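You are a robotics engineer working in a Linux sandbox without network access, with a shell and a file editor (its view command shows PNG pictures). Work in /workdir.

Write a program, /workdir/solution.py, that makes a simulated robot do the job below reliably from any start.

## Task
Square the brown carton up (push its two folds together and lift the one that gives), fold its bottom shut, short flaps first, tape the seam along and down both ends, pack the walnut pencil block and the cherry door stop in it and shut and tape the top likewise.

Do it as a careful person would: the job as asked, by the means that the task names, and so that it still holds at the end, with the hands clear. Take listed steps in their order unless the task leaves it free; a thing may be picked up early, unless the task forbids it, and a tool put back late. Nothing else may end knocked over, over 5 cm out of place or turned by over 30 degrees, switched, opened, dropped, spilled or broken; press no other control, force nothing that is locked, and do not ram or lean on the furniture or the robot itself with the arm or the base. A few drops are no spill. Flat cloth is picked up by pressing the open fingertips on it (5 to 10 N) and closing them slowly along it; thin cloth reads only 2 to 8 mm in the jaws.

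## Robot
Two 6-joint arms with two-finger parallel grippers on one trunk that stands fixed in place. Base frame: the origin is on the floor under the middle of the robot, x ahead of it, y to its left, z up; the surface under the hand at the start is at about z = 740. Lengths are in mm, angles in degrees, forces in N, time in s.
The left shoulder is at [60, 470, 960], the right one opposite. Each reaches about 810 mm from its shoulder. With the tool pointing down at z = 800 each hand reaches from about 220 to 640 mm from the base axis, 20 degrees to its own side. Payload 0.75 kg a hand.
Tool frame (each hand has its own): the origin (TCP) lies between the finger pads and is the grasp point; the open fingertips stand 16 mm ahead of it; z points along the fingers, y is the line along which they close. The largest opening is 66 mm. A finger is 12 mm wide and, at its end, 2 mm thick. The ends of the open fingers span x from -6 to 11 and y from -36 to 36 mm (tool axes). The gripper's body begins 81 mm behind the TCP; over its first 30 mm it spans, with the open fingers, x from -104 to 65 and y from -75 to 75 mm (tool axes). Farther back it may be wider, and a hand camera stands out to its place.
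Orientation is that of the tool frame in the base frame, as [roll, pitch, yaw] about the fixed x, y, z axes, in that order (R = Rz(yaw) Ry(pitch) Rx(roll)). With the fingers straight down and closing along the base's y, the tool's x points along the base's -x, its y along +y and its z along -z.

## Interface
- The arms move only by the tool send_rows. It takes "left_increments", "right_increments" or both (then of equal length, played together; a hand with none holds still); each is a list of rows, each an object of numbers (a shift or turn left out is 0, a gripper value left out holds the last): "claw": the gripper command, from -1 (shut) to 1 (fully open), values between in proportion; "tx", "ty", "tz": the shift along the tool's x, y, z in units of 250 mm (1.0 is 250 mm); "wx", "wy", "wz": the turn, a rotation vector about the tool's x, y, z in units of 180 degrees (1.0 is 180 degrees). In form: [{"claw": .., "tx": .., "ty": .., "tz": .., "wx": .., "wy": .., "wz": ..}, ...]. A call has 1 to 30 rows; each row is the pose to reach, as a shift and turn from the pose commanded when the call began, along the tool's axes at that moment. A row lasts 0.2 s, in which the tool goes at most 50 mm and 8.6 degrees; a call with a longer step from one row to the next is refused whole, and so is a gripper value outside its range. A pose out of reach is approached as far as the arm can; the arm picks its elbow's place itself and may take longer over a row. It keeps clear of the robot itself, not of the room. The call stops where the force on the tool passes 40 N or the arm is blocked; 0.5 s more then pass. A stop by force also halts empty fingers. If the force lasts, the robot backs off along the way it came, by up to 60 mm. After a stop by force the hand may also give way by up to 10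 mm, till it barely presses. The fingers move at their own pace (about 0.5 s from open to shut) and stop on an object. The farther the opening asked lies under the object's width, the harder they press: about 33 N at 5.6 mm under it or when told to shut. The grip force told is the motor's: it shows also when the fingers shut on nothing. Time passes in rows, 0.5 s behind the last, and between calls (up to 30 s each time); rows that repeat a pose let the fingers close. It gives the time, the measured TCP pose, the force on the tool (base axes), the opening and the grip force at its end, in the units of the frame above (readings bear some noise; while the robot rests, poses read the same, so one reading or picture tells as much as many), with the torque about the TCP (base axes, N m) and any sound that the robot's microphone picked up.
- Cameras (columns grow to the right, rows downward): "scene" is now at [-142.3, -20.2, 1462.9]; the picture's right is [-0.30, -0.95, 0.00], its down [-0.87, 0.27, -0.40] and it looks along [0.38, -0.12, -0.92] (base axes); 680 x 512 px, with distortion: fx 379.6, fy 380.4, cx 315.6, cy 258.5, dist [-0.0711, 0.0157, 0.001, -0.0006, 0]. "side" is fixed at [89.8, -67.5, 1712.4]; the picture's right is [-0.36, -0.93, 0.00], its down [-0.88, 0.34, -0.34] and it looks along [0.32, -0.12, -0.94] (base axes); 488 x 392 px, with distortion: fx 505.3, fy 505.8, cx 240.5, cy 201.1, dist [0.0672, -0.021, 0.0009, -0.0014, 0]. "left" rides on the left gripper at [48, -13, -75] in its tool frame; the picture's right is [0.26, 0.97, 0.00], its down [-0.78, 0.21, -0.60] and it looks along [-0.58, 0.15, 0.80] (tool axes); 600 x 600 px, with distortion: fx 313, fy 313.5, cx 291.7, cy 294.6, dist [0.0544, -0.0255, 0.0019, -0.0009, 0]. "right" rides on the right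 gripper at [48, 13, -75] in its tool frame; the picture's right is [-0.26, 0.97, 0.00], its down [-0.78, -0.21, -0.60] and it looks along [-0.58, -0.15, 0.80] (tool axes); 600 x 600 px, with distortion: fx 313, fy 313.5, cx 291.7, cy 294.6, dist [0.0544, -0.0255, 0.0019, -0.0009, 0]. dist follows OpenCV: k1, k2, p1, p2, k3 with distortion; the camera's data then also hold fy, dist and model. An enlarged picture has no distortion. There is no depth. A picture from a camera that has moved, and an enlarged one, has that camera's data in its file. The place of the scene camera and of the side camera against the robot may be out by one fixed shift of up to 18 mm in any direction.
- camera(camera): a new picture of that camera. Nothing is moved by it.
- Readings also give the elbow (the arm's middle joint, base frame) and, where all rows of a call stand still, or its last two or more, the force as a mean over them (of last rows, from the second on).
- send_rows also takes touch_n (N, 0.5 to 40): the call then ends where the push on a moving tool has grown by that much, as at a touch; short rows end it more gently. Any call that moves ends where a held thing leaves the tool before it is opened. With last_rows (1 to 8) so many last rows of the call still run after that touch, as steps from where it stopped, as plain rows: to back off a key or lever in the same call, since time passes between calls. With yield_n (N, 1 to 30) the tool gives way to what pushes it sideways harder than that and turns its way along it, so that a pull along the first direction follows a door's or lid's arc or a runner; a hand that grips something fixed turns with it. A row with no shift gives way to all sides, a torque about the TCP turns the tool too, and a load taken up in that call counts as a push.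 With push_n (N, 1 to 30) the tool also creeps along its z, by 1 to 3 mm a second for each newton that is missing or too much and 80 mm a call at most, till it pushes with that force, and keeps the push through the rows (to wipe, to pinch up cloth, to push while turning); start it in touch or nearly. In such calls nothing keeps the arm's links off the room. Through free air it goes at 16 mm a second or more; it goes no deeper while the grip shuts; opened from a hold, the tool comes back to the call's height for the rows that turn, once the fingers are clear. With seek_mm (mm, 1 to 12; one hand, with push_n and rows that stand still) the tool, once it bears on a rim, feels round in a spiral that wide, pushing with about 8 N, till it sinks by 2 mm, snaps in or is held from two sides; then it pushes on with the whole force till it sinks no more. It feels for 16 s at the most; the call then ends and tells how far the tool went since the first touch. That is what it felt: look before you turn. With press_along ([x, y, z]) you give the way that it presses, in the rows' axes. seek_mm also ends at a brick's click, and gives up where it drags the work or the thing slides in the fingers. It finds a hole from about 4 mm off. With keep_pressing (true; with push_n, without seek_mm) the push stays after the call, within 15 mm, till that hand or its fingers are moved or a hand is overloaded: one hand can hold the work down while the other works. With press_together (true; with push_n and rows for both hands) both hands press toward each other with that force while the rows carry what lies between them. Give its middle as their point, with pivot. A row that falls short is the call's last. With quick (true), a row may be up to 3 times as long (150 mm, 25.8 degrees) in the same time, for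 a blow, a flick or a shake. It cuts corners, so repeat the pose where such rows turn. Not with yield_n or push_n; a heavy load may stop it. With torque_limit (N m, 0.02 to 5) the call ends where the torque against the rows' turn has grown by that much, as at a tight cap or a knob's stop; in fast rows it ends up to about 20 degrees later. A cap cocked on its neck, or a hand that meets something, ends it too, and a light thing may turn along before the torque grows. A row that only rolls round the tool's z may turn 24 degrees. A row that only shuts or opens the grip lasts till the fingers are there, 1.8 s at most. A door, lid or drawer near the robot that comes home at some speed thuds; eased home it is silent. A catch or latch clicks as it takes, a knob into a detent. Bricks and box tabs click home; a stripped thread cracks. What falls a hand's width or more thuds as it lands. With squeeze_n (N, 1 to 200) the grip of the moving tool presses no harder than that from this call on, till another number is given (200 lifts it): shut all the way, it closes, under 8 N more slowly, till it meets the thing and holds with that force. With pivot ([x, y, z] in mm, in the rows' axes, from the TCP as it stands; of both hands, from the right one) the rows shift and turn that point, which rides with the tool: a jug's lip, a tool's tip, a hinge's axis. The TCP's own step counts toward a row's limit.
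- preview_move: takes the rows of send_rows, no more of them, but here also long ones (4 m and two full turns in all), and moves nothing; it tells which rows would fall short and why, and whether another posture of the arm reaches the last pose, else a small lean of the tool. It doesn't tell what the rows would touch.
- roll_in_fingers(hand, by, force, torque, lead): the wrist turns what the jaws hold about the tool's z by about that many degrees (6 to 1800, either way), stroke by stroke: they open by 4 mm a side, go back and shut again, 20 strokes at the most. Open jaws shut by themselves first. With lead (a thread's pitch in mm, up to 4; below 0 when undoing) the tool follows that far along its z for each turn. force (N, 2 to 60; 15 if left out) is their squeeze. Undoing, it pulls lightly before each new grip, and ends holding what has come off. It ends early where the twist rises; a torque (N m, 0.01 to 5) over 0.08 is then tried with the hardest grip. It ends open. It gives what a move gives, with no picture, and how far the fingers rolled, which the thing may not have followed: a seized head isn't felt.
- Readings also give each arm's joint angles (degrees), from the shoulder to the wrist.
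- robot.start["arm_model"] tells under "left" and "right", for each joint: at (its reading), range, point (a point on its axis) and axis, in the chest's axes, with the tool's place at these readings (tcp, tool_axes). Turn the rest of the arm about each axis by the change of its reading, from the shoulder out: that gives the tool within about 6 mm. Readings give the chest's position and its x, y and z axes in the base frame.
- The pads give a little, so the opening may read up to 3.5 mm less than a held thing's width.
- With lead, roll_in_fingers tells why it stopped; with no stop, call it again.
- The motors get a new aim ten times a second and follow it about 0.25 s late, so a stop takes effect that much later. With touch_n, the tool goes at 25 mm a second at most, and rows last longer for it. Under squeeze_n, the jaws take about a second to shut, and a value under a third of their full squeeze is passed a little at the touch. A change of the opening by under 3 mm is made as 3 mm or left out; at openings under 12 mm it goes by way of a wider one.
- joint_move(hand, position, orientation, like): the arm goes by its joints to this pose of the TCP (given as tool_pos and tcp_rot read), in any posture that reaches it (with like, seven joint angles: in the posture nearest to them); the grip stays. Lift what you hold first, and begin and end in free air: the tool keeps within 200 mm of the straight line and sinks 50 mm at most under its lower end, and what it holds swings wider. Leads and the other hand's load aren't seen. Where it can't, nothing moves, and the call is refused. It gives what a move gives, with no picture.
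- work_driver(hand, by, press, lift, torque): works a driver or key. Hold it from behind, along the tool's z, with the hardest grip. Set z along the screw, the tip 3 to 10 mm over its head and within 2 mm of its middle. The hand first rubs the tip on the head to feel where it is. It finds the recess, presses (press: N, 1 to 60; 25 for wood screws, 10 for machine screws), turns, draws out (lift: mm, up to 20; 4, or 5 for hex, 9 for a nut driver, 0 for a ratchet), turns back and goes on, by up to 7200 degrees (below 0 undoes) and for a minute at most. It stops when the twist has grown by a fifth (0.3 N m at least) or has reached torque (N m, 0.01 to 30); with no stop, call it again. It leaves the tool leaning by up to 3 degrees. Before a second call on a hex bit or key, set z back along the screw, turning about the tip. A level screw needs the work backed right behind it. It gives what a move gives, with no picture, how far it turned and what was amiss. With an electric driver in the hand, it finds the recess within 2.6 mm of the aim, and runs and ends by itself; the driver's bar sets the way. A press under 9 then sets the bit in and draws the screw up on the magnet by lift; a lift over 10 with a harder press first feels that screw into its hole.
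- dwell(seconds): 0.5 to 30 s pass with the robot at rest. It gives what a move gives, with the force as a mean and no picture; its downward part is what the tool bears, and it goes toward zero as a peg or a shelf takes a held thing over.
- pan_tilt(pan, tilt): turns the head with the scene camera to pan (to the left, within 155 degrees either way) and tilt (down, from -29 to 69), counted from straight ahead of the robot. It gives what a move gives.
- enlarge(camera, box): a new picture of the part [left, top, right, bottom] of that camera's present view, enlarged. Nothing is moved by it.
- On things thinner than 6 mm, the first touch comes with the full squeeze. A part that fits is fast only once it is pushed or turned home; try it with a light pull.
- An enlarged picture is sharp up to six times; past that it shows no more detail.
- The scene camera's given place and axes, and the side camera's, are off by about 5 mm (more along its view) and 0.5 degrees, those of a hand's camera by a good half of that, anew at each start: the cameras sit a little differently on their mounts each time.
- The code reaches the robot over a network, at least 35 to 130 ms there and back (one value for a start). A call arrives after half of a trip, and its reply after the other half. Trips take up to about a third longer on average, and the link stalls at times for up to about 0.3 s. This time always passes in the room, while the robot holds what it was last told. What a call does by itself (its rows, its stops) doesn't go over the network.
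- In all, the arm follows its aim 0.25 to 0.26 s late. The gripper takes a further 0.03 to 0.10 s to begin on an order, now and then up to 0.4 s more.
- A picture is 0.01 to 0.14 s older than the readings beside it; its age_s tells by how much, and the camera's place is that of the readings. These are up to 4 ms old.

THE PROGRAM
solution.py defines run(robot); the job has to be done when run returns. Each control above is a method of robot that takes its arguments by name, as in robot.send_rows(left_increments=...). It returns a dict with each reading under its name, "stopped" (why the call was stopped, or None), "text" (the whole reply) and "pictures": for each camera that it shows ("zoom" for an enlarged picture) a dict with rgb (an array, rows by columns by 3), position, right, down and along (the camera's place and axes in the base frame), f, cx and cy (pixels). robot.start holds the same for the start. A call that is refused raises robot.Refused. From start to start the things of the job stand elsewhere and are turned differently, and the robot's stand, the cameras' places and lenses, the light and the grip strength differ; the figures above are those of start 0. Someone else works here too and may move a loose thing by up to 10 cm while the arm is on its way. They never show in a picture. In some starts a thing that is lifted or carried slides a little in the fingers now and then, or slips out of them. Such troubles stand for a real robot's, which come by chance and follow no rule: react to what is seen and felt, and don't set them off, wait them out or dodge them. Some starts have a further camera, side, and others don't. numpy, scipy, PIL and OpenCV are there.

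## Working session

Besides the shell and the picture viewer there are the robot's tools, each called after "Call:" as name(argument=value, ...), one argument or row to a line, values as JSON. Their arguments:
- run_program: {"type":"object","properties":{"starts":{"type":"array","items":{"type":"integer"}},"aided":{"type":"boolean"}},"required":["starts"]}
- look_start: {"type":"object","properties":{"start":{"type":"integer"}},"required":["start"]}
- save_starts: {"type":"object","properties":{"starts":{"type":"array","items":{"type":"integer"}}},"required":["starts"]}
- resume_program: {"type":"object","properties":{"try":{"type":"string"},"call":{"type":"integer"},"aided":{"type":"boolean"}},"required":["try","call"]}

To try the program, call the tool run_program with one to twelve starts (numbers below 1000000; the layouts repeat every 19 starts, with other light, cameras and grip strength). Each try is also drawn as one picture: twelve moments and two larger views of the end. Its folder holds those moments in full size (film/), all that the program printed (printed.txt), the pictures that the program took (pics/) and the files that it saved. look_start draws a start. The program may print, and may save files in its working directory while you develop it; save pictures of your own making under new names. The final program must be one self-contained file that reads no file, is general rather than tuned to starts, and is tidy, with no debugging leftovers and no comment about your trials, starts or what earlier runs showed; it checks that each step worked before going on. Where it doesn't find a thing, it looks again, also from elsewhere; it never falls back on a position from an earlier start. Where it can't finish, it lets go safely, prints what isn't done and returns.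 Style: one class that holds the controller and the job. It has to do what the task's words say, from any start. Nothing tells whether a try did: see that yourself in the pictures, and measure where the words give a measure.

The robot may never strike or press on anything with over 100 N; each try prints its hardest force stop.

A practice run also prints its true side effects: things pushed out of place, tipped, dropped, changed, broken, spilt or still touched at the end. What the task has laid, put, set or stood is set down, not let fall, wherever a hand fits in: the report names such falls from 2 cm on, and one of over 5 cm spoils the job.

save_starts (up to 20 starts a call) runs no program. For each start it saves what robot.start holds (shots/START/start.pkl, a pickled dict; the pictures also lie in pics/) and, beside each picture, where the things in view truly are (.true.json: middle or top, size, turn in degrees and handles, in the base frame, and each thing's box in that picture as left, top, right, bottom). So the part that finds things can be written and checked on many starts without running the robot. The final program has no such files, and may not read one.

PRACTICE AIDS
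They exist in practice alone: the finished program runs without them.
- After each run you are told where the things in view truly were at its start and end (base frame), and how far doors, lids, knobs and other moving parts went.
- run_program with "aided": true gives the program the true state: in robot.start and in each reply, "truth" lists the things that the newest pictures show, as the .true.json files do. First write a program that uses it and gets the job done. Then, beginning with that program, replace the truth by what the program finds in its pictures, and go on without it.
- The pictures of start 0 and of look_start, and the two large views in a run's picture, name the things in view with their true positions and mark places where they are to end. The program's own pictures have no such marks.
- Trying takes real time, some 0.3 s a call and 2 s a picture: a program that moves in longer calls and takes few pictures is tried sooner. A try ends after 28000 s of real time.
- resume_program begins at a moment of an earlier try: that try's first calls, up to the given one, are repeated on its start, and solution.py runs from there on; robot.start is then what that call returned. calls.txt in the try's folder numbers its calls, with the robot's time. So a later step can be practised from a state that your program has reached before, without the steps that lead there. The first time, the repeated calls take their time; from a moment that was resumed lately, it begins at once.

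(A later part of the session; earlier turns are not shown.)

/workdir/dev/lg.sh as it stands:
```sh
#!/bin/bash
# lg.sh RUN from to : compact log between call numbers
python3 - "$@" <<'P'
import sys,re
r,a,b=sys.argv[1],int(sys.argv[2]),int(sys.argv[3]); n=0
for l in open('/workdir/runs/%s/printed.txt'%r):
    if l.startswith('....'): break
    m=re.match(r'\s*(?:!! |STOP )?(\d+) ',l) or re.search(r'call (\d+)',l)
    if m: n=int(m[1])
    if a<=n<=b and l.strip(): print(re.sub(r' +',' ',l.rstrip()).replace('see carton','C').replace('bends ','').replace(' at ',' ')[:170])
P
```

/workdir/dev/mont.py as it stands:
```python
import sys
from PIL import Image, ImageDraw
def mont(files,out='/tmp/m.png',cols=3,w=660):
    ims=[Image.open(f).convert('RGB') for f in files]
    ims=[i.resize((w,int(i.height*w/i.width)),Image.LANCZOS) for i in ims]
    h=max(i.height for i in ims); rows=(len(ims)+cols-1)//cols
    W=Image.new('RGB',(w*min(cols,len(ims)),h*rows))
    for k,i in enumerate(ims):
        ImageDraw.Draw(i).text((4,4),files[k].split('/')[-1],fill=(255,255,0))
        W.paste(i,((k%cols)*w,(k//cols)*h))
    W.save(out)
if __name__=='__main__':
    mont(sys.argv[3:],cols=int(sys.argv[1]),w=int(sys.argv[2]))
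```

```bash
cd /workdir; cat > /tmp/dr1.py <<'E'
import re,glob
for d in sorted(glob.glob('runs/1[01]?_start*'))+sorted(glob.glob('runs/09?_start*')):
    L=open(d+'/printed.txt').read().split('\n'); c=''
    for i,l in enumerate(L):
        if l.strip()=='' and L[i+1:i+3]==['','']: break
        m=re.match(r'\s*(\d+) see carton [\d.]+ at (\S+)',l)
        if m: c=m[2]
        if l.startswith('!!') and 'tape gun has slipped' in l:
            nx=[x for x in L[i+1:i+14] if 'tape gun' in x and 'FAIL' not in x and ('see' in x or 'search' in x)]
            print(d[5:].replace('_start',':'),l.split()[1],' '.join(w.split(':')[0] for w in l.split()[11:14]),'C',c,'|',re.sub(r'.*tape gun ','',nx[0]) if nx else 'NOT SEEN')
E
python3 /tmp/dr1.py; dev/lg.sh 117_start177 1400 1500 | cut -c1-140 | head -30
```

```text
101:145 461 hand tape_half move C [381,-147,867] | 0.41 at [330,-262,768] yaw -41 err [33,10,-16] 2 tilt 0/90
101:147 833 hand take_gun move C [393,-148,792] | 0.82 at [404,-562,768] yaw 24 err [5,-4,-1] 0 tilt 0/0
101:151 295 hand take_gun move C [398,-153,867] | 0.78 at [414,-599,767] yaw 1
101:151 360 hand tape_half tear_off C [394,-153,867] | NOT SEEN
114:154 503 hand return_gun put_away C [394,-148,865] | 0.82 at [335,-432,767] yaw -11 err [2,-1,-2] 0 tilt 0/0
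114:154 777 hand take_gun move C [385,-149,792] | 0.79 at [392,-421,767] yaw -24 err [2,-3,-2] 0 tilt 0/0
117:171 434 hand take_gun move C [410,-149,866] | 0.81 at [385,-650,767] yaw -10 err [3,-6,-2] 0 tilt 0/0
117:171 530 hand tape_half tear_off C [408,-150,866] | 0.39 at [495,-304,765] yaw -103 err [6,-9,-2] 0 tilt 179/176
117:172 939 hand tape_half relax C [424,-147,793] | 0.43 at [625,-206,766] yaw 60 err [163,101,-53] -42 tilt 179/137
117:175 444 hand take_gun move C [387,-163,866] | 0.67 at [412,-599,768] yaw 1 err [1,-1,-1] 0 tilt 0/0
117:175 603 hand take_gun move C [432,-148,866] | 0.72 at [413,-596,767] yaw 2 err [4,-1,-2] 0 tilt 0/0
117:175 1203 hand return_gun put_away C [386,-148,793] | 0.63 at [580,-602,767] yaw -11 err [13,-6,0] -3 tilt 179/176
117:175 1485 hand mend_tail return_gun C [386,-148,793] | 0.77 at [345,-632,768] yaw 0 err [3,-1,-1] 0 tilt 0/0
117:177 923 hand take_gun move C [362,-148,794] | 0.74 at [450,-630,767] yaw 11 err [8,-2,-2] 0 tilt 0/0
117:177 1055 hand mend_tail take_gun C [362,-150,794] | 0.77 at [445,-650,767] yaw 2 err [8,-3,-2] 0 tilt 0/0
117:177 1409 hand mend_tail tape_half C [362,-151,793] | 0.49 at [432,-349,788] yaw -143 err [30,-7,-29] -54 tilt 89/90
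091:104 334 hand take_gun nudge C [387,-143,868] | NOT SEEN
091:114 319 hand take_gun move C [390,-158,866] | 0.71 at [367,-440,768] yaw 0 err [5,0,1] -2 tilt 179/176
091:114 353 hand take_gun nudge C [388,-157,867] | 0.64 at [332,-348,767] yaw -4 err [4,-1,0] -2 tilt 179/176
091:116 380 hand take_gun nudge C [395,-144,865] | 0.68 at [382,-398,767] yaw -18
091:117 454 hand take_gun nudge C [395,-144,866] | NOT SEEN
091:124 340 hand take_gun nudge C [398,-146,867] | 0.68 at [295,-561,767] yaw -65
091:126 462 hand return_gun put_away C [387,-160,865] | 0.86 at [317,-356,768] yaw -44 err [-4,3,-1] 0 tilt 0/0
091:126 487 hand return_gun put_away C [387,-160,865] | 0.77 at [420,-354,767] yaw 0 err [-6,1,0] -2 tilt 179/176
091:126 707 hand take_gun nudge C [431,-144,866] | NOT SEEN
094:124 366 hand tape_half tear_off C [399,-146,867] | NOT SEEN
097:131 314 hand take_gun move C [391,-144,866] | 0.76 at [458,-506,767] yaw -30
097:131 374 hand tape_half tear_off C [391,-143,866] | NOT SEEN
097:133 474 hand return_gun put_away C [428,-145,866] | 0.78 at [341,-696,768] yaw -8 err [2,-1,-1] 0 tilt 0/0
 1402 held 0.70 [372,-416,908] yaw 88 err [3,-1,1] 0 tilt 89/88 in tool [-6,16,105] [2,-92,1] pivot 88 across -4 dip 7 roller [376,-283,840]
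 1407 heard: snap
STOP 1408 stopped in row 20 (right hand): the held thing left the tool; the commanded pose is now the measured one
!! 1409 17_1 the tape gun has slipped out of the hand mend_tail:1818 tape_half:1870 tear_off:1835 [90,90,90,90,90,90,90,90,90]
 1415 see tape gun 0.06 FAIL [368,-408,767] yaw 0 err [-34,-66,-50] 89 tilt 0/90
 1416 search tape gun FAIL
 1416 search tape gun 0.49 [432,-349,788] yaw -143 err [30,-7,-29] -54 tilt 89/90
 1417 see tape gun 0.34 FAIL [432,-354,788] yaw -142 err [30,-12,-29] -53 tilt 89/90
 1420 see tape gun 0.35 FAIL [431,-354,788] yaw -142 err [29,-12,-29] -53 tilt 89/90
 1421 search tape gun 0.49 [431,-352,789] yaw -143 err [29,-10,-28] -54 tilt 89/90
 1422 see tape gun 0.35 FAIL [432,-353,788] yaw -142 err [30,-11,-29] -53 tilt 89/90
 1422 search tape gun 0.42 [410,-282,788] yaw 175 err [8,60,-29] 84 tilt 89/90
 1423 see tape gun 0.32 FAIL [414,-281,788] yaw 174 err [12,61,-29] 83 tilt 90/90
 1426 see tape gun 0.35 FAIL [409,-279,788] yaw 175 err [7,63,-29] 84 tilt 89/90
 1427 search tape gun 0.50 [432,-353,788] yaw -142 err [30,-11,-29] -53 tilt 89/90
 1428 see tape gun 0.35 FAIL [432,-354,788] yaw -142 err [30,-12,-29] -53 tilt 89/90
 1428 search tape gun 0.49 [431,-353,789] yaw -143 err [29,-11,-28] -54 tilt 89/90
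 1429 see tape gun 0.36 FAIL [432,-354,788] yaw -141 err [30,-12,-29] -52 tilt 90/90
While backing off: the tape gun is not to be seen
!! 1409 17_1 the tape gun has slipped out of the hand mend_tail:1818 tape_half:1870 tear_off:1835 [90,90,90,90,90,90,90,90,90]
== end (17, 0) call 1431 t 3047
```

```bash
cd /workdir/runs; ls 117_start172/v09[4-9]* 117_start172/v10* | sed 's/.*\///' | tr '\n' ' '; ../dev/lg.sh 117_start172 935 1130 | cut -c1-120 | grep -v " C 0" | head -60; python3 ../dev/mont.py 3 530 117_start177/v1417s.jpg 117_start177/v1423s.jpg 117_start177/fail1409.jpg 117_start172/fail0939.jpg 117_start171/fail0530.jpg $(ls 117_start172/v094*s.jpg | tail -1)
```

```text
v0946s.jpg v0947s.jpg v0948s.jpg v0951s.jpg v0953s.jpg v0954s.jpg v0957s.jpg v0959s.jpg v0960s.jpg v0963s.jpg v0964s.jpg v0970s.jpg v0972s.jpg v0973s.jpg v0976s.jpg v0977s.jpg v0978s.jpg v0986s.jpg v0993s.jpg v0995s.jpg v1002s.jpg v1003s.jpg v1004s.jpg v1007s.jpg v1009s.jpg v1010s.jpg v1013s.jpg v1015s.jpg v1016s.jpg v1019s.jpg v1020s.jpg v1028s.jpg v1035s.jpg v1039s.jpg v1046s.jpg v1050s.jpg v1057s.jpg v1062s.jpg v1069s.jpg v1073s.jpg v1074s.jpg v1080s.jpg v1082s.jpg v1083s.jpg v1092s.jpg v1094s.jpg v1095s.jpg v1096s.jpg  936 heard: snap
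STOP 938 stopped in row 1 (right hand): the held thing left the tool; the commanded pose is now the measured one
!! 939 16_3 the tape gun has slipped out of the hand tape_half:1871 relax:808 follow:2200 [88,90,90,90,90,90,90,90,90]
 946 see tape gun 0.06 FAIL [410,-395,767] yaw -2 err [-52,-88,-52] 74 tilt 0/137
 947 search tape gun FAIL
 947 search tape gun 0.43 [625,-206,766] yaw 60 err [163,101,-53] -42 tilt 179/137
 948 see tape gun 0.27 FAIL [623,-206,765] yaw 60 err [161,101,-54] -42 tilt 179/137
 951 see tape gun 0.26 FAIL [623,-205,765] yaw 60 err [161,102,-54] -42 tilt 179/137
 952 search tape gun 0.43 [625,-206,766] yaw 59 err [163,101,-53] -43 tilt 179/137
 953 see tape gun 0.27 FAIL [625,-206,766] yaw 59 err [163,101,-53] -43 tilt 179/137
 953 search tape gun 0.43 [625,-206,766] yaw 59 err [163,101,-53] -43 tilt 179/137
 954 see tape gun 0.28 FAIL [625,-206,766] yaw 59 err [163,101,-53] -43 tilt 179/137
 957 see tape gun 0.27 FAIL [623,-205,766] yaw 60 err [161,102,-53] -42 tilt 179/137
 958 search tape gun 0.42 [625,-207,766] yaw 60
 959 see tape gun 0.27 FAIL [623,-205,766] yaw 60
 959 search tape gun 0.37 [440,-284,788] yaw 163
 960 see tape gun 0.38 FAIL [439,-286,788] yaw 162
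While backing off: the tape gun is not to be seen
== 16_0 face_untaped_end call 962 t 2094 cpu 175
!! 965 16_0 the carton cannot be turned here face_untaped_end:1881 swivel:1423 [?,?,?,?,?,?,?,?,?]
 970 see tape gun 0.41 FAIL [438,-291,788] yaw 166 err [-24,16,-31] 63 tilt 90/137
 971 search tape gun 0.37 [435,-291,788] yaw 166 err [-27,16,-31] 63 tilt 90/137
 972 see tape gun 0.36 FAIL [434,-290,788] yaw 166 err [-28,17,-31] 63 tilt 90/137
 972 search tape gun 0.39 [466,-223,825] yaw -48 err [4,84,6] 28 tilt 89/137
 973 see tape gun 0.41 FAIL [469,-221,826] yaw -47 err [7,86,7] 29 tilt 89/137
 976 see tape gun 0.44 [466,-219,826] yaw -48 err [4,88,7] 28 tilt 89/137
== 16_0 face_untaped_end call 976 t 2117 cpu 182
 994 search carton 0.71 [434,-58,795] yaw -100 [87,90,90,91,90,90,90,90,90] true [88,90,90,90,90,90,90,90,90] err [-5,3,
!! 996 16_0 the carton cannot be turned here face_untaped_end:1881 swivel:1423 [88,90,90,90,90,90,90,90,90]
 1002 see tape gun 0.29 FAIL [453,-207,826] yaw -48 err [-13,99,23] 27 tilt 89/152
 1003 search tape gun FAIL
 1003 search tape gun 0.52 [502,-328,765] yaw -97 err [36,-22,-38] -21 tilt 179/152
 1004 see tape gun 0.38 FAIL [498,-328,765] yaw -97 err [32,-22,-38] -21 tilt 179/152
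 1007 see tape gun 0.37 FAIL [498,-329,765] yaw -97 err [32,-23,-38] -21 tilt 179/152
 1008 search tape gun 0.50 [502,-327,765] yaw -97 err [36,-21,-38] -21 tilt 179/152
 1009 see tape gun 0.40 FAIL [498,-329,765] yaw -97 err [32,-23,-38] -21 tilt 179/152
 1009 search tape gun 0.50 [502,-328,765] yaw -97 err [36,-22,-38] -21 tilt 179/152
 1010 see tape gun 0.39 FAIL [498,-329,765] yaw -97 err [32,-23,-38] -21 tilt 179/152
 1013 see tape gun 0.39 FAIL [498,-329,765] yaw -97 err [32,-23,-38] -21 tilt 179/152
 1014 search tape gun 0.50 [502,-328,766] yaw -97
 1015 see tape gun 0.41 FAIL [498,-329,765] yaw -97
 1015 search tape gun 0.50 [502,-328,765] yaw -97
 1016 see tape gun 0.38 FAIL [497,-329,765] yaw -97
While backing off: the tape gun is not to be seen
== 16_0 face_untaped_end call 1018 t 2202 cpu 201
== 16_1 shut_long_flaps call 1072 t 2293 cpu 204
== 16_2 take_gun call 1079 t 2306 cpu 205
 1080 see tape gun 0.19 FAIL [500,-326,765] yaw -94 err [29,46,-38] -25 tilt 179/152
 1081 search tape gun 0.44 [506,-389,766] yaw -90 err [35,-17,-37] -21 tilt 179/152
 1082 see tape gun 0.33 FAIL [505,-391,766] yaw -89 err [34,-19,-37] -20 tilt 179/152
 1082 search tape gun 0.41 [489,-240,788] yaw 110 err [18,132,-15] 0 tilt 90/152
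 1083 see tape gun 0.46 [484,-240,788] yaw 111 err [13,132,-15] 0 tilt 90/152
STOP 1085 stopped in row 1 (right hand): the force on the tool passed its limit 40 N (the readings are from after the st
!! 1086 16_2 a move was stopped: stopped in row 1 (right hand): the force on the tool passed its limit take_gun:1743 lay
 1092 see tape gun 0.26 FAIL [487,-241,788] yaw 114 err [-5,123,-15] -5 tilt 90/152
 1093 search tape gun 0.49 [481,-233,787] yaw 122 err [-11,131,-16] 2 tilt 89/152
 1094 see tape gun 0.46 [477,-226,788] yaw 121 err [-15,138,-15] 1 tilt 89/152
== 16_0 face_untaped_end call 1094 t 2341 cpu 213
 1109 search carton 0.73 [412,-54,795] yaw -94 [87,90,90,91,90,90,90,90,90] true [88,90,90,90,90,90,90,90,90] err [-5,2,
!! 1111 16_0 the carton cannot be turned here face_untaped_end:1881 swivel:1423 [88,90,90,90,90,90,90,90,90]
```

View /tmp/m.png

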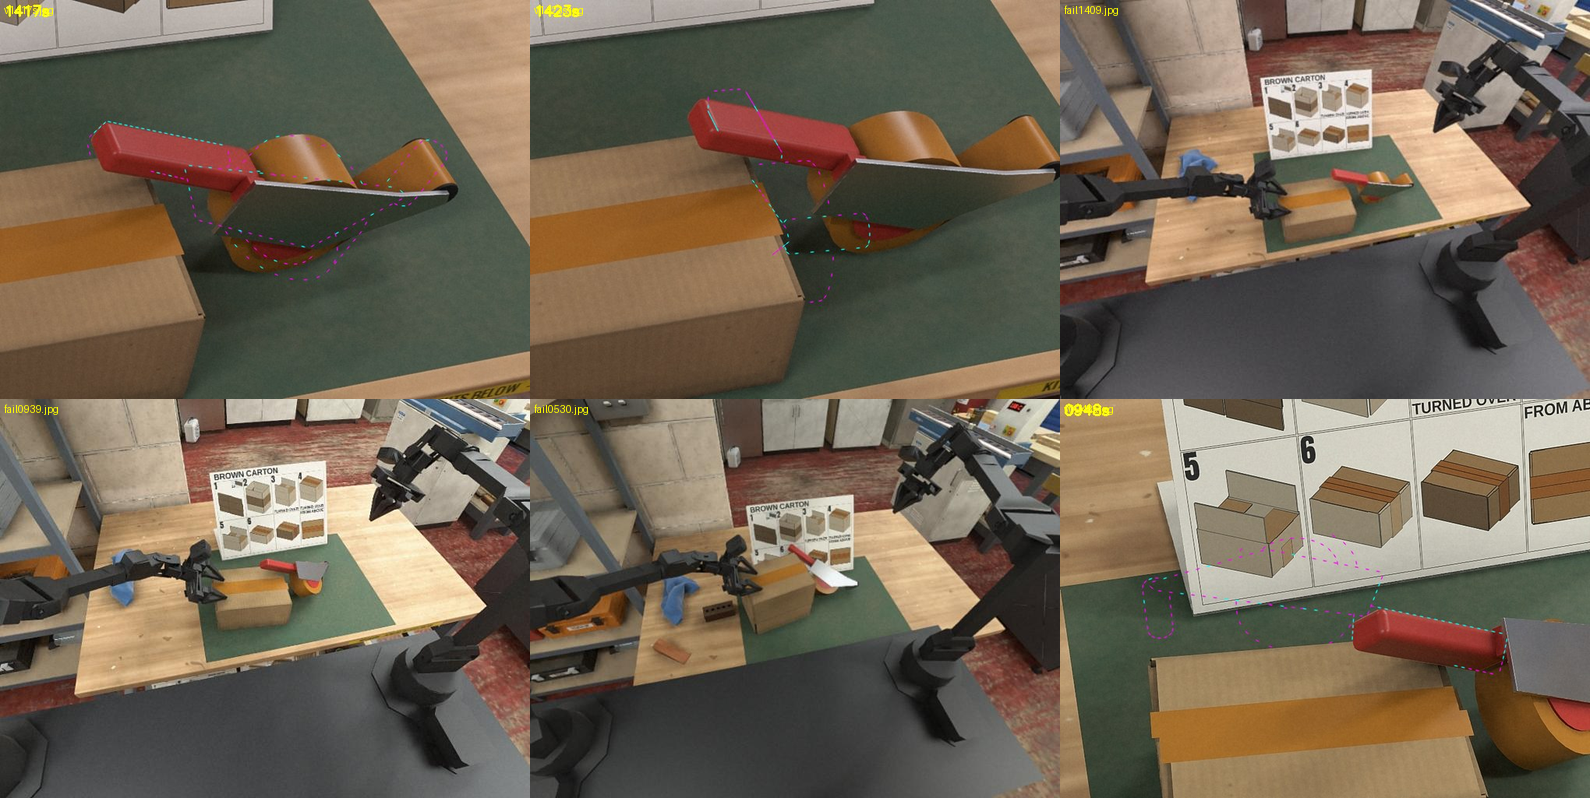

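```bash
cd /workdir; sed -n '107,182p;232,370p' src/p2.py; sed -n 76,86p src/p5.py; for r in 117_start177 117_start172 117_start171 101_start145 101_start151 097_start131 094_start124 091_start104 091_start117 091_start126; do echo $r $(ls runs/$r | grep -E '^(q|k)[0-9]' | tail -22 | sed 's/.pkl//' | tr '\n' ' '); done
```

```text
def varied(thing, change):
    """A thing after a shift, a turn and a change of its bends."""
    position, R = thing['pose']
    return dict(thing, pose=(position + change[:3], spin(change[3:6]) @ R), bends=thing['bends'] + change[6:])


def bent(carton, angles):
    """The carton with some of its bends, given by their places, set anew."""
    return dict(carton, bends=np.array([angles.get(k, angle) for k, angle in enumerate(carton['bends'])], float))


def part_poses(thing):
    """The poses of a thing's bodies. The carton's own pose is its front wall's, with x along it and y from bottom
    to top; its bodies are the front, back, left and right wall, then their bottom flaps, then their top flaps."""
    if thing['name'] != 'carton':
        return [thing['pose']] * len(SHAPES[thing['name']])
    origin, R = thing['pose']
    along, up, inward = R.T
    s, c = sin(thing['bends'][0]), cos(thing['bends'][0])
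    side, normal = c * along + s * inward, c * inward - s * along
    poses = [(origin + SHORT * side + offset + n * CARD / 2, np.array([R @ [m[2], 0, -m[0]], up, n]).T)
             for offset, n in ((-SHORT * side, -inward), (SHORT * side, inward), (-LONG * along, normal), (LONG * along, -normal))
             for m in [n @ R]]
    for k, angle in enumerate(thing['bends'][1:]):
        (middle, wall), end, s, c = poses[k % 4], 1 if k > 3 else -1, sin(angle), cos(angle)
        poses.append((middle + end * HINGE[k % 4 > 1] * up, wall @ [[end, 0, 0], [0, end * c, end * s], [0, -s, c]]))
    return poses


def middle_of(thing):
    return np.mean([pose[0] for pose in part_poses(thing)[:4]], axis=0)


def grounded(thing):
    """The thing as it rests on the table, on the side that is nearest to being down."""
    rests = GUN_RESTS if thing['name'] == 'tape gun' else np.vstack([np.eye(3), -np.eye(3)])
    upright = max(rests @ thing['pose'][1].T, key=lambda way: way[2])
    thing = dict(thing, pose=swung(thing['pose'], middle_of(thing), np.degrees(np.cross(upright, UP))))
    return dict(thing, pose=shifted(thing['pose'], (TABLE - np.vstack(corners_of(thing))[:, 2].min()) * UP))


def mouth(carton):
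    """The standing carton's upper flaps by side: each one's place in bends, its hinge's middle and outward normal."""
    first, poses, flaps = 8 if carton['pose'][1][2, 1] > 0 else 4, part_poses(carton), {}
    for k in range(4):
        normal = poses[k][1][:, 2]
        side = ('far' if normal[0] > 0 else 'near') if k < 2 else ('left' if normal[1] > 0 else 'right')
        flaps[side] = dict(index=first + k - 3, hinge=poses[first + k][0], out=normal, angle=carton['bends'][first + k - 3])
    return flaps


def on_flap(flap, angle, reach, off=0.):
    """For a flap folded in by an angle: a point so far from its hinge and off its outer face, the way from
    the hinge to its edge, and its outer face's normal."""
    edgeward, normal = cos(angle) * UP - sin(angle) * flap['out'], cos(angle) * flap['out'] + sin(angle) * UP
    return flap['hinge'] + reach * edgeward + (CARD / 2 + off) * normal, edgeward, normal


def boxes_of(thing):
    """The room that a thing takes up."""
    if thing['name'] == 'leaflet':
        return placed(thing['pose'], [(np.zeros(3), spin(60 * AHEAD), np.array([210., 153., 4.]))])
    return [placed(pose, [body['box']])[0] for pose, body in zip(part_poses(thing), SHAPES[thing['name']])]


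def colours_of(thing):
    return [thing.get('colour', body['colour']) for body in SHAPES[thing['name']]]


def corners_of(thing):
    return [body['corners'] @ R.T + p for (p, R), body in zip(part_poses(thing), SHAPES[thing['name']])]


# ---------------------------------------------------------------- fitting shapes to pictures


def outline(thing, eye, screens):
    """The points of a thing's edges that show from the eye: their bodies, and places and tangents in those."""
    shape, poses, found = SHAPES[thing['name']], part_poses(thing), []
    for k, (body, (p, R)) in enumerate(zip(shape, poses)):
        facing = (body['planes'] @ np.r_[R.T @ (eye - p), 1] > 0)[body['faces']]
        keep = (facing[:, 0] != facing[:, 1]) | (facing[:, 0] & body['crease'])
        if thing['name'] == 'carton':  # a crease that is hardly bent doesn't show
            straight, y = np.abs(thing['bends'][1:]) < 15, body['points'][:, 1]
            keep &= ~((np.abs(y) > HINGE[k > 1] - .1) & straight[k + 4 * (y > 0)] if k < 4 else (y < .1) & straight[k - 4])
        found.append((np.full(keep.sum(), k), body['points'][keep], body['tangents'][keep]))
    bodies, points, tangents = (np.concatenate(v) for v in zip(*found))
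    places = in_place(poses, bodies, points)
    seen = ~shadowed(places, eye, screens)
    for k, (body, (p, R)) in enumerate(zip(shape, poses)):
        normals = body['planes'][:, :3] @ R.T
        seen &= (bodies == k) | ~hidden(places, eye, normals, body['planes'][:, 3] - normals @ p + .2 * (len(shape) < 12) - .2)
    return bodies[seen], points[seen], tangents[seen]


def probe(view, model, x, spread):
    """Where a picture should show edges, their outward normals, and how they move with each unknown."""
    thing, camera = model(x, view)
    shape, poses, lens = SHAPES[thing['name']], part_poses(thing), view['lens']
    bodies, points, tangents = outline(thing, camera[0], view['screens'])
    places = in_place(poses, bodies, points)
    pixels, depth = project(lens, camera, places), (places - camera[0]) @ camera[1][:, 2]
    along, scale = project(lens, camera, in_place(poses, bodies, points + tangents)) - pixels, lens[0] / np.maximum(depth, 1)
    ok = ((pixels > 3) & (pixels < np.array(view['log'].shape[1::-1]) - 4)).all(1) & (depth > 25) & (norm(along) > .25 * scale)
    if ok.sum() < 4:
        return None
    bodies, points, pixels, along = bodies[ok], points[ok], pixels[ok], along[ok] / norm(along[ok])[:, None]
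    middles = np.array([body['corners'].mean(0) for body in shape])[bodies]
    inward = project(lens, camera, in_place(poses, bodies, points + .05 * (middles - points))) - pixels
    normals = along @ [[0, 1], [-1, 0]]
    normals *= np.where((inward * normals).sum(1) > 0, -1, 1)[:, None]
    slopes = []
    for column in spread.T:
        other, moved = model(x + .02 * column, view)
        slopes.append(((project(lens, moved, in_place(part_poses(other), bodies, points)) - pixels) * normals).sum(1) / .02)
    return dict(log=view['log'], pixels=pixels, normals=normals, along=along, slopes=np.array(slopes).T, scale=scale[ok],
                colours=np.array(colours_of(thing))[bodies])


def edge_profile(p, reach):
    """Contrast along each probe's normal, and how well the colour on its inner side suits the body."""
    across = p['pixels'][:, None] + p['normals'][:, None] * np.arange(-reach - 4, reach + 5.)[:, None]
    strip = sum(sample(p['log'], across + k * p['along'][:, None]) for k in (-4, -2, 0, 2, 4)) / 5
    contrast = norm((strip[:, 5:-3] - strip[:, 3:-5]) * [.5, 1.2, .7])
    inner, suits = (strip[:, :-8] + strip[:, 1:-7]) / 2, np.zeros_like(contrast)
    for colour in set(p['colours']):
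        suits[p['colours'] == colour] = colour(inner[p['colours'] == colour])
    strength = contrast ** 2 / (contrast ** 2 + .03 ** 2) * suits * (contrast >= maximum_filter1d(contrast, 3, axis=1))
    return contrast, strength


def narrow(probes, mean, cov, rng, rounds=8, count=900):
    """Narrow a cloud of guesses down to those whose edges lie on edges of the pictures."""
    root = np.linalg.cholesky(cov)
    slopes = np.vstack([p['slopes'] for p in probes]) @ root
    sizes, modes = np.linalg.eigh(slopes.T @ slopes / len(slopes))
    felt = sizes >= min(.05, sizes[-1])
    slopes, basis, rest = slopes @ modes[:, felt], root @ modes[:, felt], root @ modes[:, ~felt]
    reach = int(np.clip(3 * norm(slopes).max(), 8, 110))
    strength = np.vstack([edge_profile(p, reach)[1] for p in probes])
    blurred = np.array([np.minimum(gaussian_filter1d(strength, w, axis=1, mode='constant') * w * 2.5,
                                   maximum_filter1d(strength, 4 * w + 1, axis=1)) for w in (1, 2, 4, 8, 16, 32)], np.float32)
    rows, centre, cloud = np.arange(len(slopes)), np.zeros(felt.sum()), np.eye(felt.sum())
    for _ in range(rounds):
        root = np.linalg.cholesky(cloud)
        table = blurred[np.clip(np.round(np.log2(.4 * norm(slopes @ root) + 1e-6)), 0, 5).astype(int), rows].ravel()
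        guesses = centre + rng.standard_normal((count, len(centre))) @ root.T
        index = np.clip(np.rint(guesses @ slopes.T).astype(int) + reach, 0, 2 * reach) + rows * (2 * reach + 1)
        score = min(.25, 60 / len(rows)) * table[index].sum(1) - .5 * ((guesses @ basis.T + mean) ** 2).sum(1)
        best = guesses[np.argsort(-score)[:count // 12]]
        centre, cloud = best.mean(0), .75 * np.cov(best.T).reshape(cloud.shape) + .25 * cloud
    return basis @ centre, 3 * basis @ cloud @ basis.T + rest @ rest.T + .004 * np.eye(len(mean))


def polish(probes, mean, width):
    """One least-squares step onto the nearest edges. Also gives the covariance and how well each point hit."""
    reach, found = int(3 * width + 2), []
    for p in probes:
        contrast, strength = edge_profile(p, reach)
        a, b, c = contrast[:, :-2], contrast[:, 1:-1], contrast[:, 2:]
        at = np.arange(1 - reach, reach) + np.clip(.5 * (a - c) / np.minimum(a - 2 * b + c, -1e-6), -.5, .5)
        merit = strength[:, 1:-1] * np.exp(-.5 * (at / (width * np.maximum(1, p['scale'] / 1.5))[:, None]) ** 2)
        best = np.arange(len(merit)), merit.argmax(1)
        found.append((at[best], merit[best], np.hypot(.7, .9 * p['scale'])))
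    offsets, hits, noise = (np.concatenate(v) for v in zip(*found))
    slopes, weights = np.vstack([p['slopes'] for p in probes]), hits * (hits > .1) / noise ** 2 / 4
    cov = np.linalg.inv(slopes.T @ (slopes * weights[:, None]) + np.eye(len(mean)))
    return cov @ (slopes.T @ (weights * offsets) - mean), cov, hits


def fit(views, model, start, spread, sweeps=2):
    """Fit unknowns to pictures. model(x, view) gives a thing and the camera; the prior is start + spread @ noise.
    The result's match is the share of the expected edge points that were found."""
    spread = spread[:, spread.any(0)]
    rng, z, cov = np.random.default_rng(0), np.zeros(spread.shape[1]), np.eye(spread.shape[1])
    for width in [0] * sweeps + [2.5, 1.8, 1.5, 1.5]:
        probes = [p for p in (probe(view, model, start + spread @ z, spread) for view in views) if p]
        if not probes:
            return dict(x=start, cov=spread @ spread.T, match=0., hits=0.)
        if width:
            step, cov, hits = polish(probes, z, width)
        else:
            step, cov = narrow(probes, z, cov, rng)
        z = z + step
    return dict(x=start + spread @ z, cov=spread @ cov @ spread.T, match=hits.sum() / max(len(hits), 25), hits=hits.sum())


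def likely_places(view, camera, thing, reach, turns, count=8, cell=4.):
    """Copies of a thing, shifted over the table and turned, whose silhouette has its colours and stands out."""
    middle, eye, pad = middle_of(thing), camera[0], 380
    cells = np.array([np.arange(-r - pad, r + pad + 1, cell) for r in reach], object)
    grid = np.stack(np.meshgrid(*cells, [0], indexing='ij'), -1)[:, :, 0].astype(float) + middle
    picture = sample(view['log'], project(view['lens'], camera, grid), cv2.BORDER_CONSTANT)
    colours, size, found = colours_of(thing), int(2 * pad / cell) + 1, []
    maps = {colour: colour(picture).astype(np.float32) for colour in set(colours)}
    for turn in turns:
        guess, masks = dict(thing, pose=swung(thing['pose'], middle, turn * UP)), np.zeros((size, size), np.uint8)
        for k, corners in sorted(enumerate(corners_of(guess)), key=lambda body: body[1][:, 2].max()):
            flat = eye + (corners - eye) * ((middle[2] - eye[2]) / (corners[:, 2:] - eye[2]))
            cv2.fillConvexPoly(masks, cv2.convexHull(np.rint((flat - middle + pad)[:, 1::-1] / cell).astype(np.int32)), k + 1)
        ring = (cv2.dilate(masks, np.ones((11, 11))) > 0) & (cv2.dilate(masks, np.ones((3, 3))) == 0)
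        score = 0
        for colour, image in maps.items():
            inside = np.isin(masks, [k + 1 for k, own in enumerate(colours) if own is colour])
            kernel = inside / (masks > 0).sum() - ring / ring.sum() * inside.sum() / (masks > 0).sum()
            score = score + cv2.matchTemplate(image, kernel.astype(np.float32), cv2.TM_CCORR)
        for i, j in np.argwhere(score == cv2.dilate(score, np.ones((15, 15)))):
            found.append((score[i, j], turn, np.array([i * cell - reach[0], j * cell - reach[1], 0])))
    chosen = []
    for score, turn, shift in sorted(found, key=lambda f: -f[0])[:200]:
        if all(norm(shift - s) > 25 or abs(wrap(turn - t)) > 25 for t, s in chosen):
            chosen.append((turn, shift))
    return [dict(thing, pose=shifted(swung(thing['pose'], middle, turn * UP), shift)) for turn, shift in chosen[:count]]


    def sliding_route(self, thing, goal):
        """The poses by which a thing slides to a goal, well clear of the others."""
        middle, others = middle_of(thing), self.thing_boxes(thing['name']) + [BASE_PLATE]
        turn, shift = turn_of(goal[1] @ thing['pose'][1].T), middle_of(dict(thing, pose=goal)) - middle
        cloud = (skin(boxes_of(thing), 25) - thing['pose'][0]) @ thing['pose'][1]
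        routes = [[shifted(swung(thing['pose'], middle, turned * turn), shift * [ahead, aside, 0])
                   for ahead, aside, turned in np.vstack([np.linspace((0, 0, 0), via, 5), np.linspace(via, (1, 1, 1), 5)[1:]])]
                  for via in itertools.product((.5, 0, 1), repeat=3)]
        return max(routes, key=lambda route: np.round(np.log(np.maximum(
            distance([cloud @ R.T + p for p, R in route], others, 30.), 1)).sum()))

117_start177 k0717 k0724 k0731 k0732 k0739 k0747 k0759 k0768 k0788 k0929 k1061 k1415 k1417 k1420 k1422 k1423 k1426 k1428 k1429 q0598 q0647 q1416
117_start172 k0970 k0972 k0973 k0993 k1002 k1004 k1007 k1009 k1010 k1013 k1015 k1016 k1080 k1082 k1092 k1108 k1117 q0608 q0660 q0947 q1003 q1118
117_start171 k0440 k0536 k0606 k0613 k0694 k0767 k0768 k0841 k0844 k0846 k0848 k0857 k0861 k0865 k0867 q0537 q0842 q0845 q0849 q0858 q0862 q0867
101_start145 k0557 k0559 k0561 k0579 k0581 k0583 k0585 k0592 k0593 k0609 k0611 k0613 k0615 k0622 k0640 k0642 k0644 k0646 k0648 k0650 q0495 q0509
101_start151 k0207 k0214 k0221 k0228 k0234 k0241 k0242 k0252 k0260 k0270 k0279 k0302 k0303 k0304 k0312 k0322 k0333 k0384 k0392 k0399 q0385 q0393
097_start131 k0404 k0406 k0408 k0433 k0435 k0437 k0439 k0441 k0443 k0469 k0471 k0473 k0475 k0477 k0479 k0504 k0506 k0508 k0510 k0512 k0514 q0399
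094_start124 k0341 k0382 k0384 k0386 k0388 k0390 k0392 q0383 q0387 q0391
091_start104 k0341 k0342 k0347 k0354 k0356 k0358 k0360 k0362 k0364 k0372 k0373 k0374 k0380 k0394 k0402 k0403 k0404 k0410 k0423 q0355 q0359 q0363
091_start117 k0246 k0253 k0254 k0261 k0269 k0279 k0287 k0311 k0351 k0352 k0353 k0354 k0377 k0393 k0394 k0395 k0396 k0417 k0433 k0434 k0435 k0436
091_start126 k0259 k0260 k0267 k0275 k0287 k0298 k0321 k0361 k0362 k0363 k0364 k0384 k0402 k0403 k0404 k0405 k0426 k0466 k0491 k0518 k0776 q0492
```

```bash
cd /workdir; cp -r src /tmp/src_bak_117; cat dev/dr.py | head -90; cat /tmp/ed.py
```

```text
import sys,pickle,glob,traceback,time
exec(compile(''.join(open(f).read() for f in sorted(glob.glob('/workdir/src/p[1-9].py'))),'job','exec'))
np.set_printoptions(precision=1,suppress=True,linewidth=220)
LAY=pickle.load(open('/workdir/dev/lay.pkl','rb'))
def ii(v): return str(np.rint(np.asarray(v,float)).astype(int).tolist()).replace(' ','')
EDGE=pickle.load(open('/workdir/dev/edge.pkl','rb'))
VIEW=dict(camera='scene',log=np.zeros((512,680,3),np.float32),lens=(380,380,315,258,0,0,0,0),pose=(np.array([0,0,1460.]),np.diag([1.,-1,-1])))
class Rob:
    Refused=KeyError
    def __init__(s,n): s.start={k:v for k,v in pickle.load(open(f'/workdir/shots/{n}/start.pkl','rb')).items() if k!='pictures'}
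    def __getattr__(s,k): return lambda **a:dict(stopped=None,text='heard: rip snap')
class Dry(CartonPacker):
    def __init__(s,n): super().__init__(Rob(n)); s.lay=LAY[n]; s.nn=n; s.worst={}; s.rows=0; s.log=[]
    def view(s,*a): return VIEW
    def see(s,name,*a,**k): return True
    def find(s,name,**k):
        if name not in s.things: s.things[name]=lying(name,*s.lay[name])
        return s.things[name]
    def calibrate(s,c): pass
    def shows_tape(s,*a): return True
    def lies_inside(s,name):
        c=s.things['carton']; m=middle_of(c)*LEVEL+TABLE*UP; s.travel('right', tip_at(m + 215 * UP, pointing(heading(mouth(c)['far']['out']), 105)), FULL_OPENING, False); s.things[name]=lying(name,m[0],m[1]+25,0); return True
    def search(s,g,*a,**k): s.things[g[0]['name']]=g[0]; return True
    def see_gun(s,*c):
        s.call('dwell')
    def find_table_edge(s): s.table_edge=EDGE[s.nn]
    def pick(s,h,name,*a): s.target=name; super().pick(h,name,*a); s.log.append('%s%s'%(h[0],name[0]))
    def grasp(s,h,a,b): s.grip(**{h:0.}); s.reading[h+'_gripper_width']=(a+b)/2
    def follow(s,tracks,push=None,opening=None):
        s.opening.update(opening or {}); f=sys._getframe(1)
        while f.f_code.co_name in('move','nudge','bear','grip','relax','press','grasp','travel','park'): f=f.f_back
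        key='%s:%d'%(f.f_code.co_name,f.f_lineno-f.f_code.co_firstlineno); N=max(map(len,tracks.values())); s.rows+=N+3
        for k in sorted(set(list(range(0,N,2))+[N-1])):
            for h,t in tracks.items():
                s.goal[h]=t[min(k,len(t)-1)]; s.reading[h+'_joint angles']=np.insert(s.goal[h],2,0)
                if not s.held[h] and h in(opening or {}): s.reading[h+'_gripper_width']=s.opening[h]
            s.call('dwell')
            for h in tracks:
                q=[s.goal[h]]; m=dict(joint=leeway(q[0]),pitch=q[0][4]-4)
                m['arm']=s.clearances(h,q,s.arm_boxes(HANDS[h=='left']))[0]/2
                m['things']=s.clearances(h,q,[BASE_PLATE]+s.thing_boxes('carton',s.holds(h),getattr(s,'target',None)))[0]/2
                body=hand_skin(h,round(s.opening[h])); body=body[body[:,2]<-30]; p,R=s.pose(h)
                m['body']=distance([body@R.T+p],[TABLE_TOP]+(boxes_of(s.things['carton']) if 'carton' in s.things and CART else []))[0]/2
                for kk,v in m.items():
                    v=v*2 if kk in('arm','things','body') else v
                    if v<(LIM*2 if kk in('arm','things','body') else LIM): s.worst[(key,h[0],kk)]=min(v,s.worst.get((key,h[0],kk),99))
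        s.push.update(push or {})
CART=0; LIM=5
if __name__=='__main__':
    exec(sys.argv[2] if len(sys.argv)>2 else '')
    allw={}
    for n in eval(sys.argv[1]):
        d=Dry(n); t0=time.time(); out=[]
        try:
            for words,*steps in d.plan():
                for st in steps:
                    st(); nm=getattr(st,'func',st).__name__
                    if nm in('bring_near','stand_up','roll_over'): out.append(ii(middle_of(d.things['carton'])[:2]))
        except RuntimeError as e:
            tb=traceback.extract_tb(e.__traceback__); out.append('FAIL %s %s'%(e,['%s:%d'%(t.name,t.lineno) for t in tb[1:]]))
        print(n,'%.0fs rows %d'%(time.time()-t0,d.rows),*out,*[l for l in d.log if l!='rt'])
        for k,v in d.worst.items(): allw.setdefault(k,[]).append((round(v),n))
    for k,v in allw.items(): print(*k,len(v),sorted(v)[:4])
def sub(f,a,b):
    f='/workdir/src/'+f+'.py'; s=open(f).read(); assert s.count(a)==1,(f,a,s.count(a)); open(f,'w').write(s.replace(a,b))
def cut(f,a,b,new):
    f='/workdir/src/'+f+'.py'; s=open(f).read(); i=s.index(a); j=s.index(b,i) if b else len(s); open(f,'w').write(s[:i]+new+s[j:])
```

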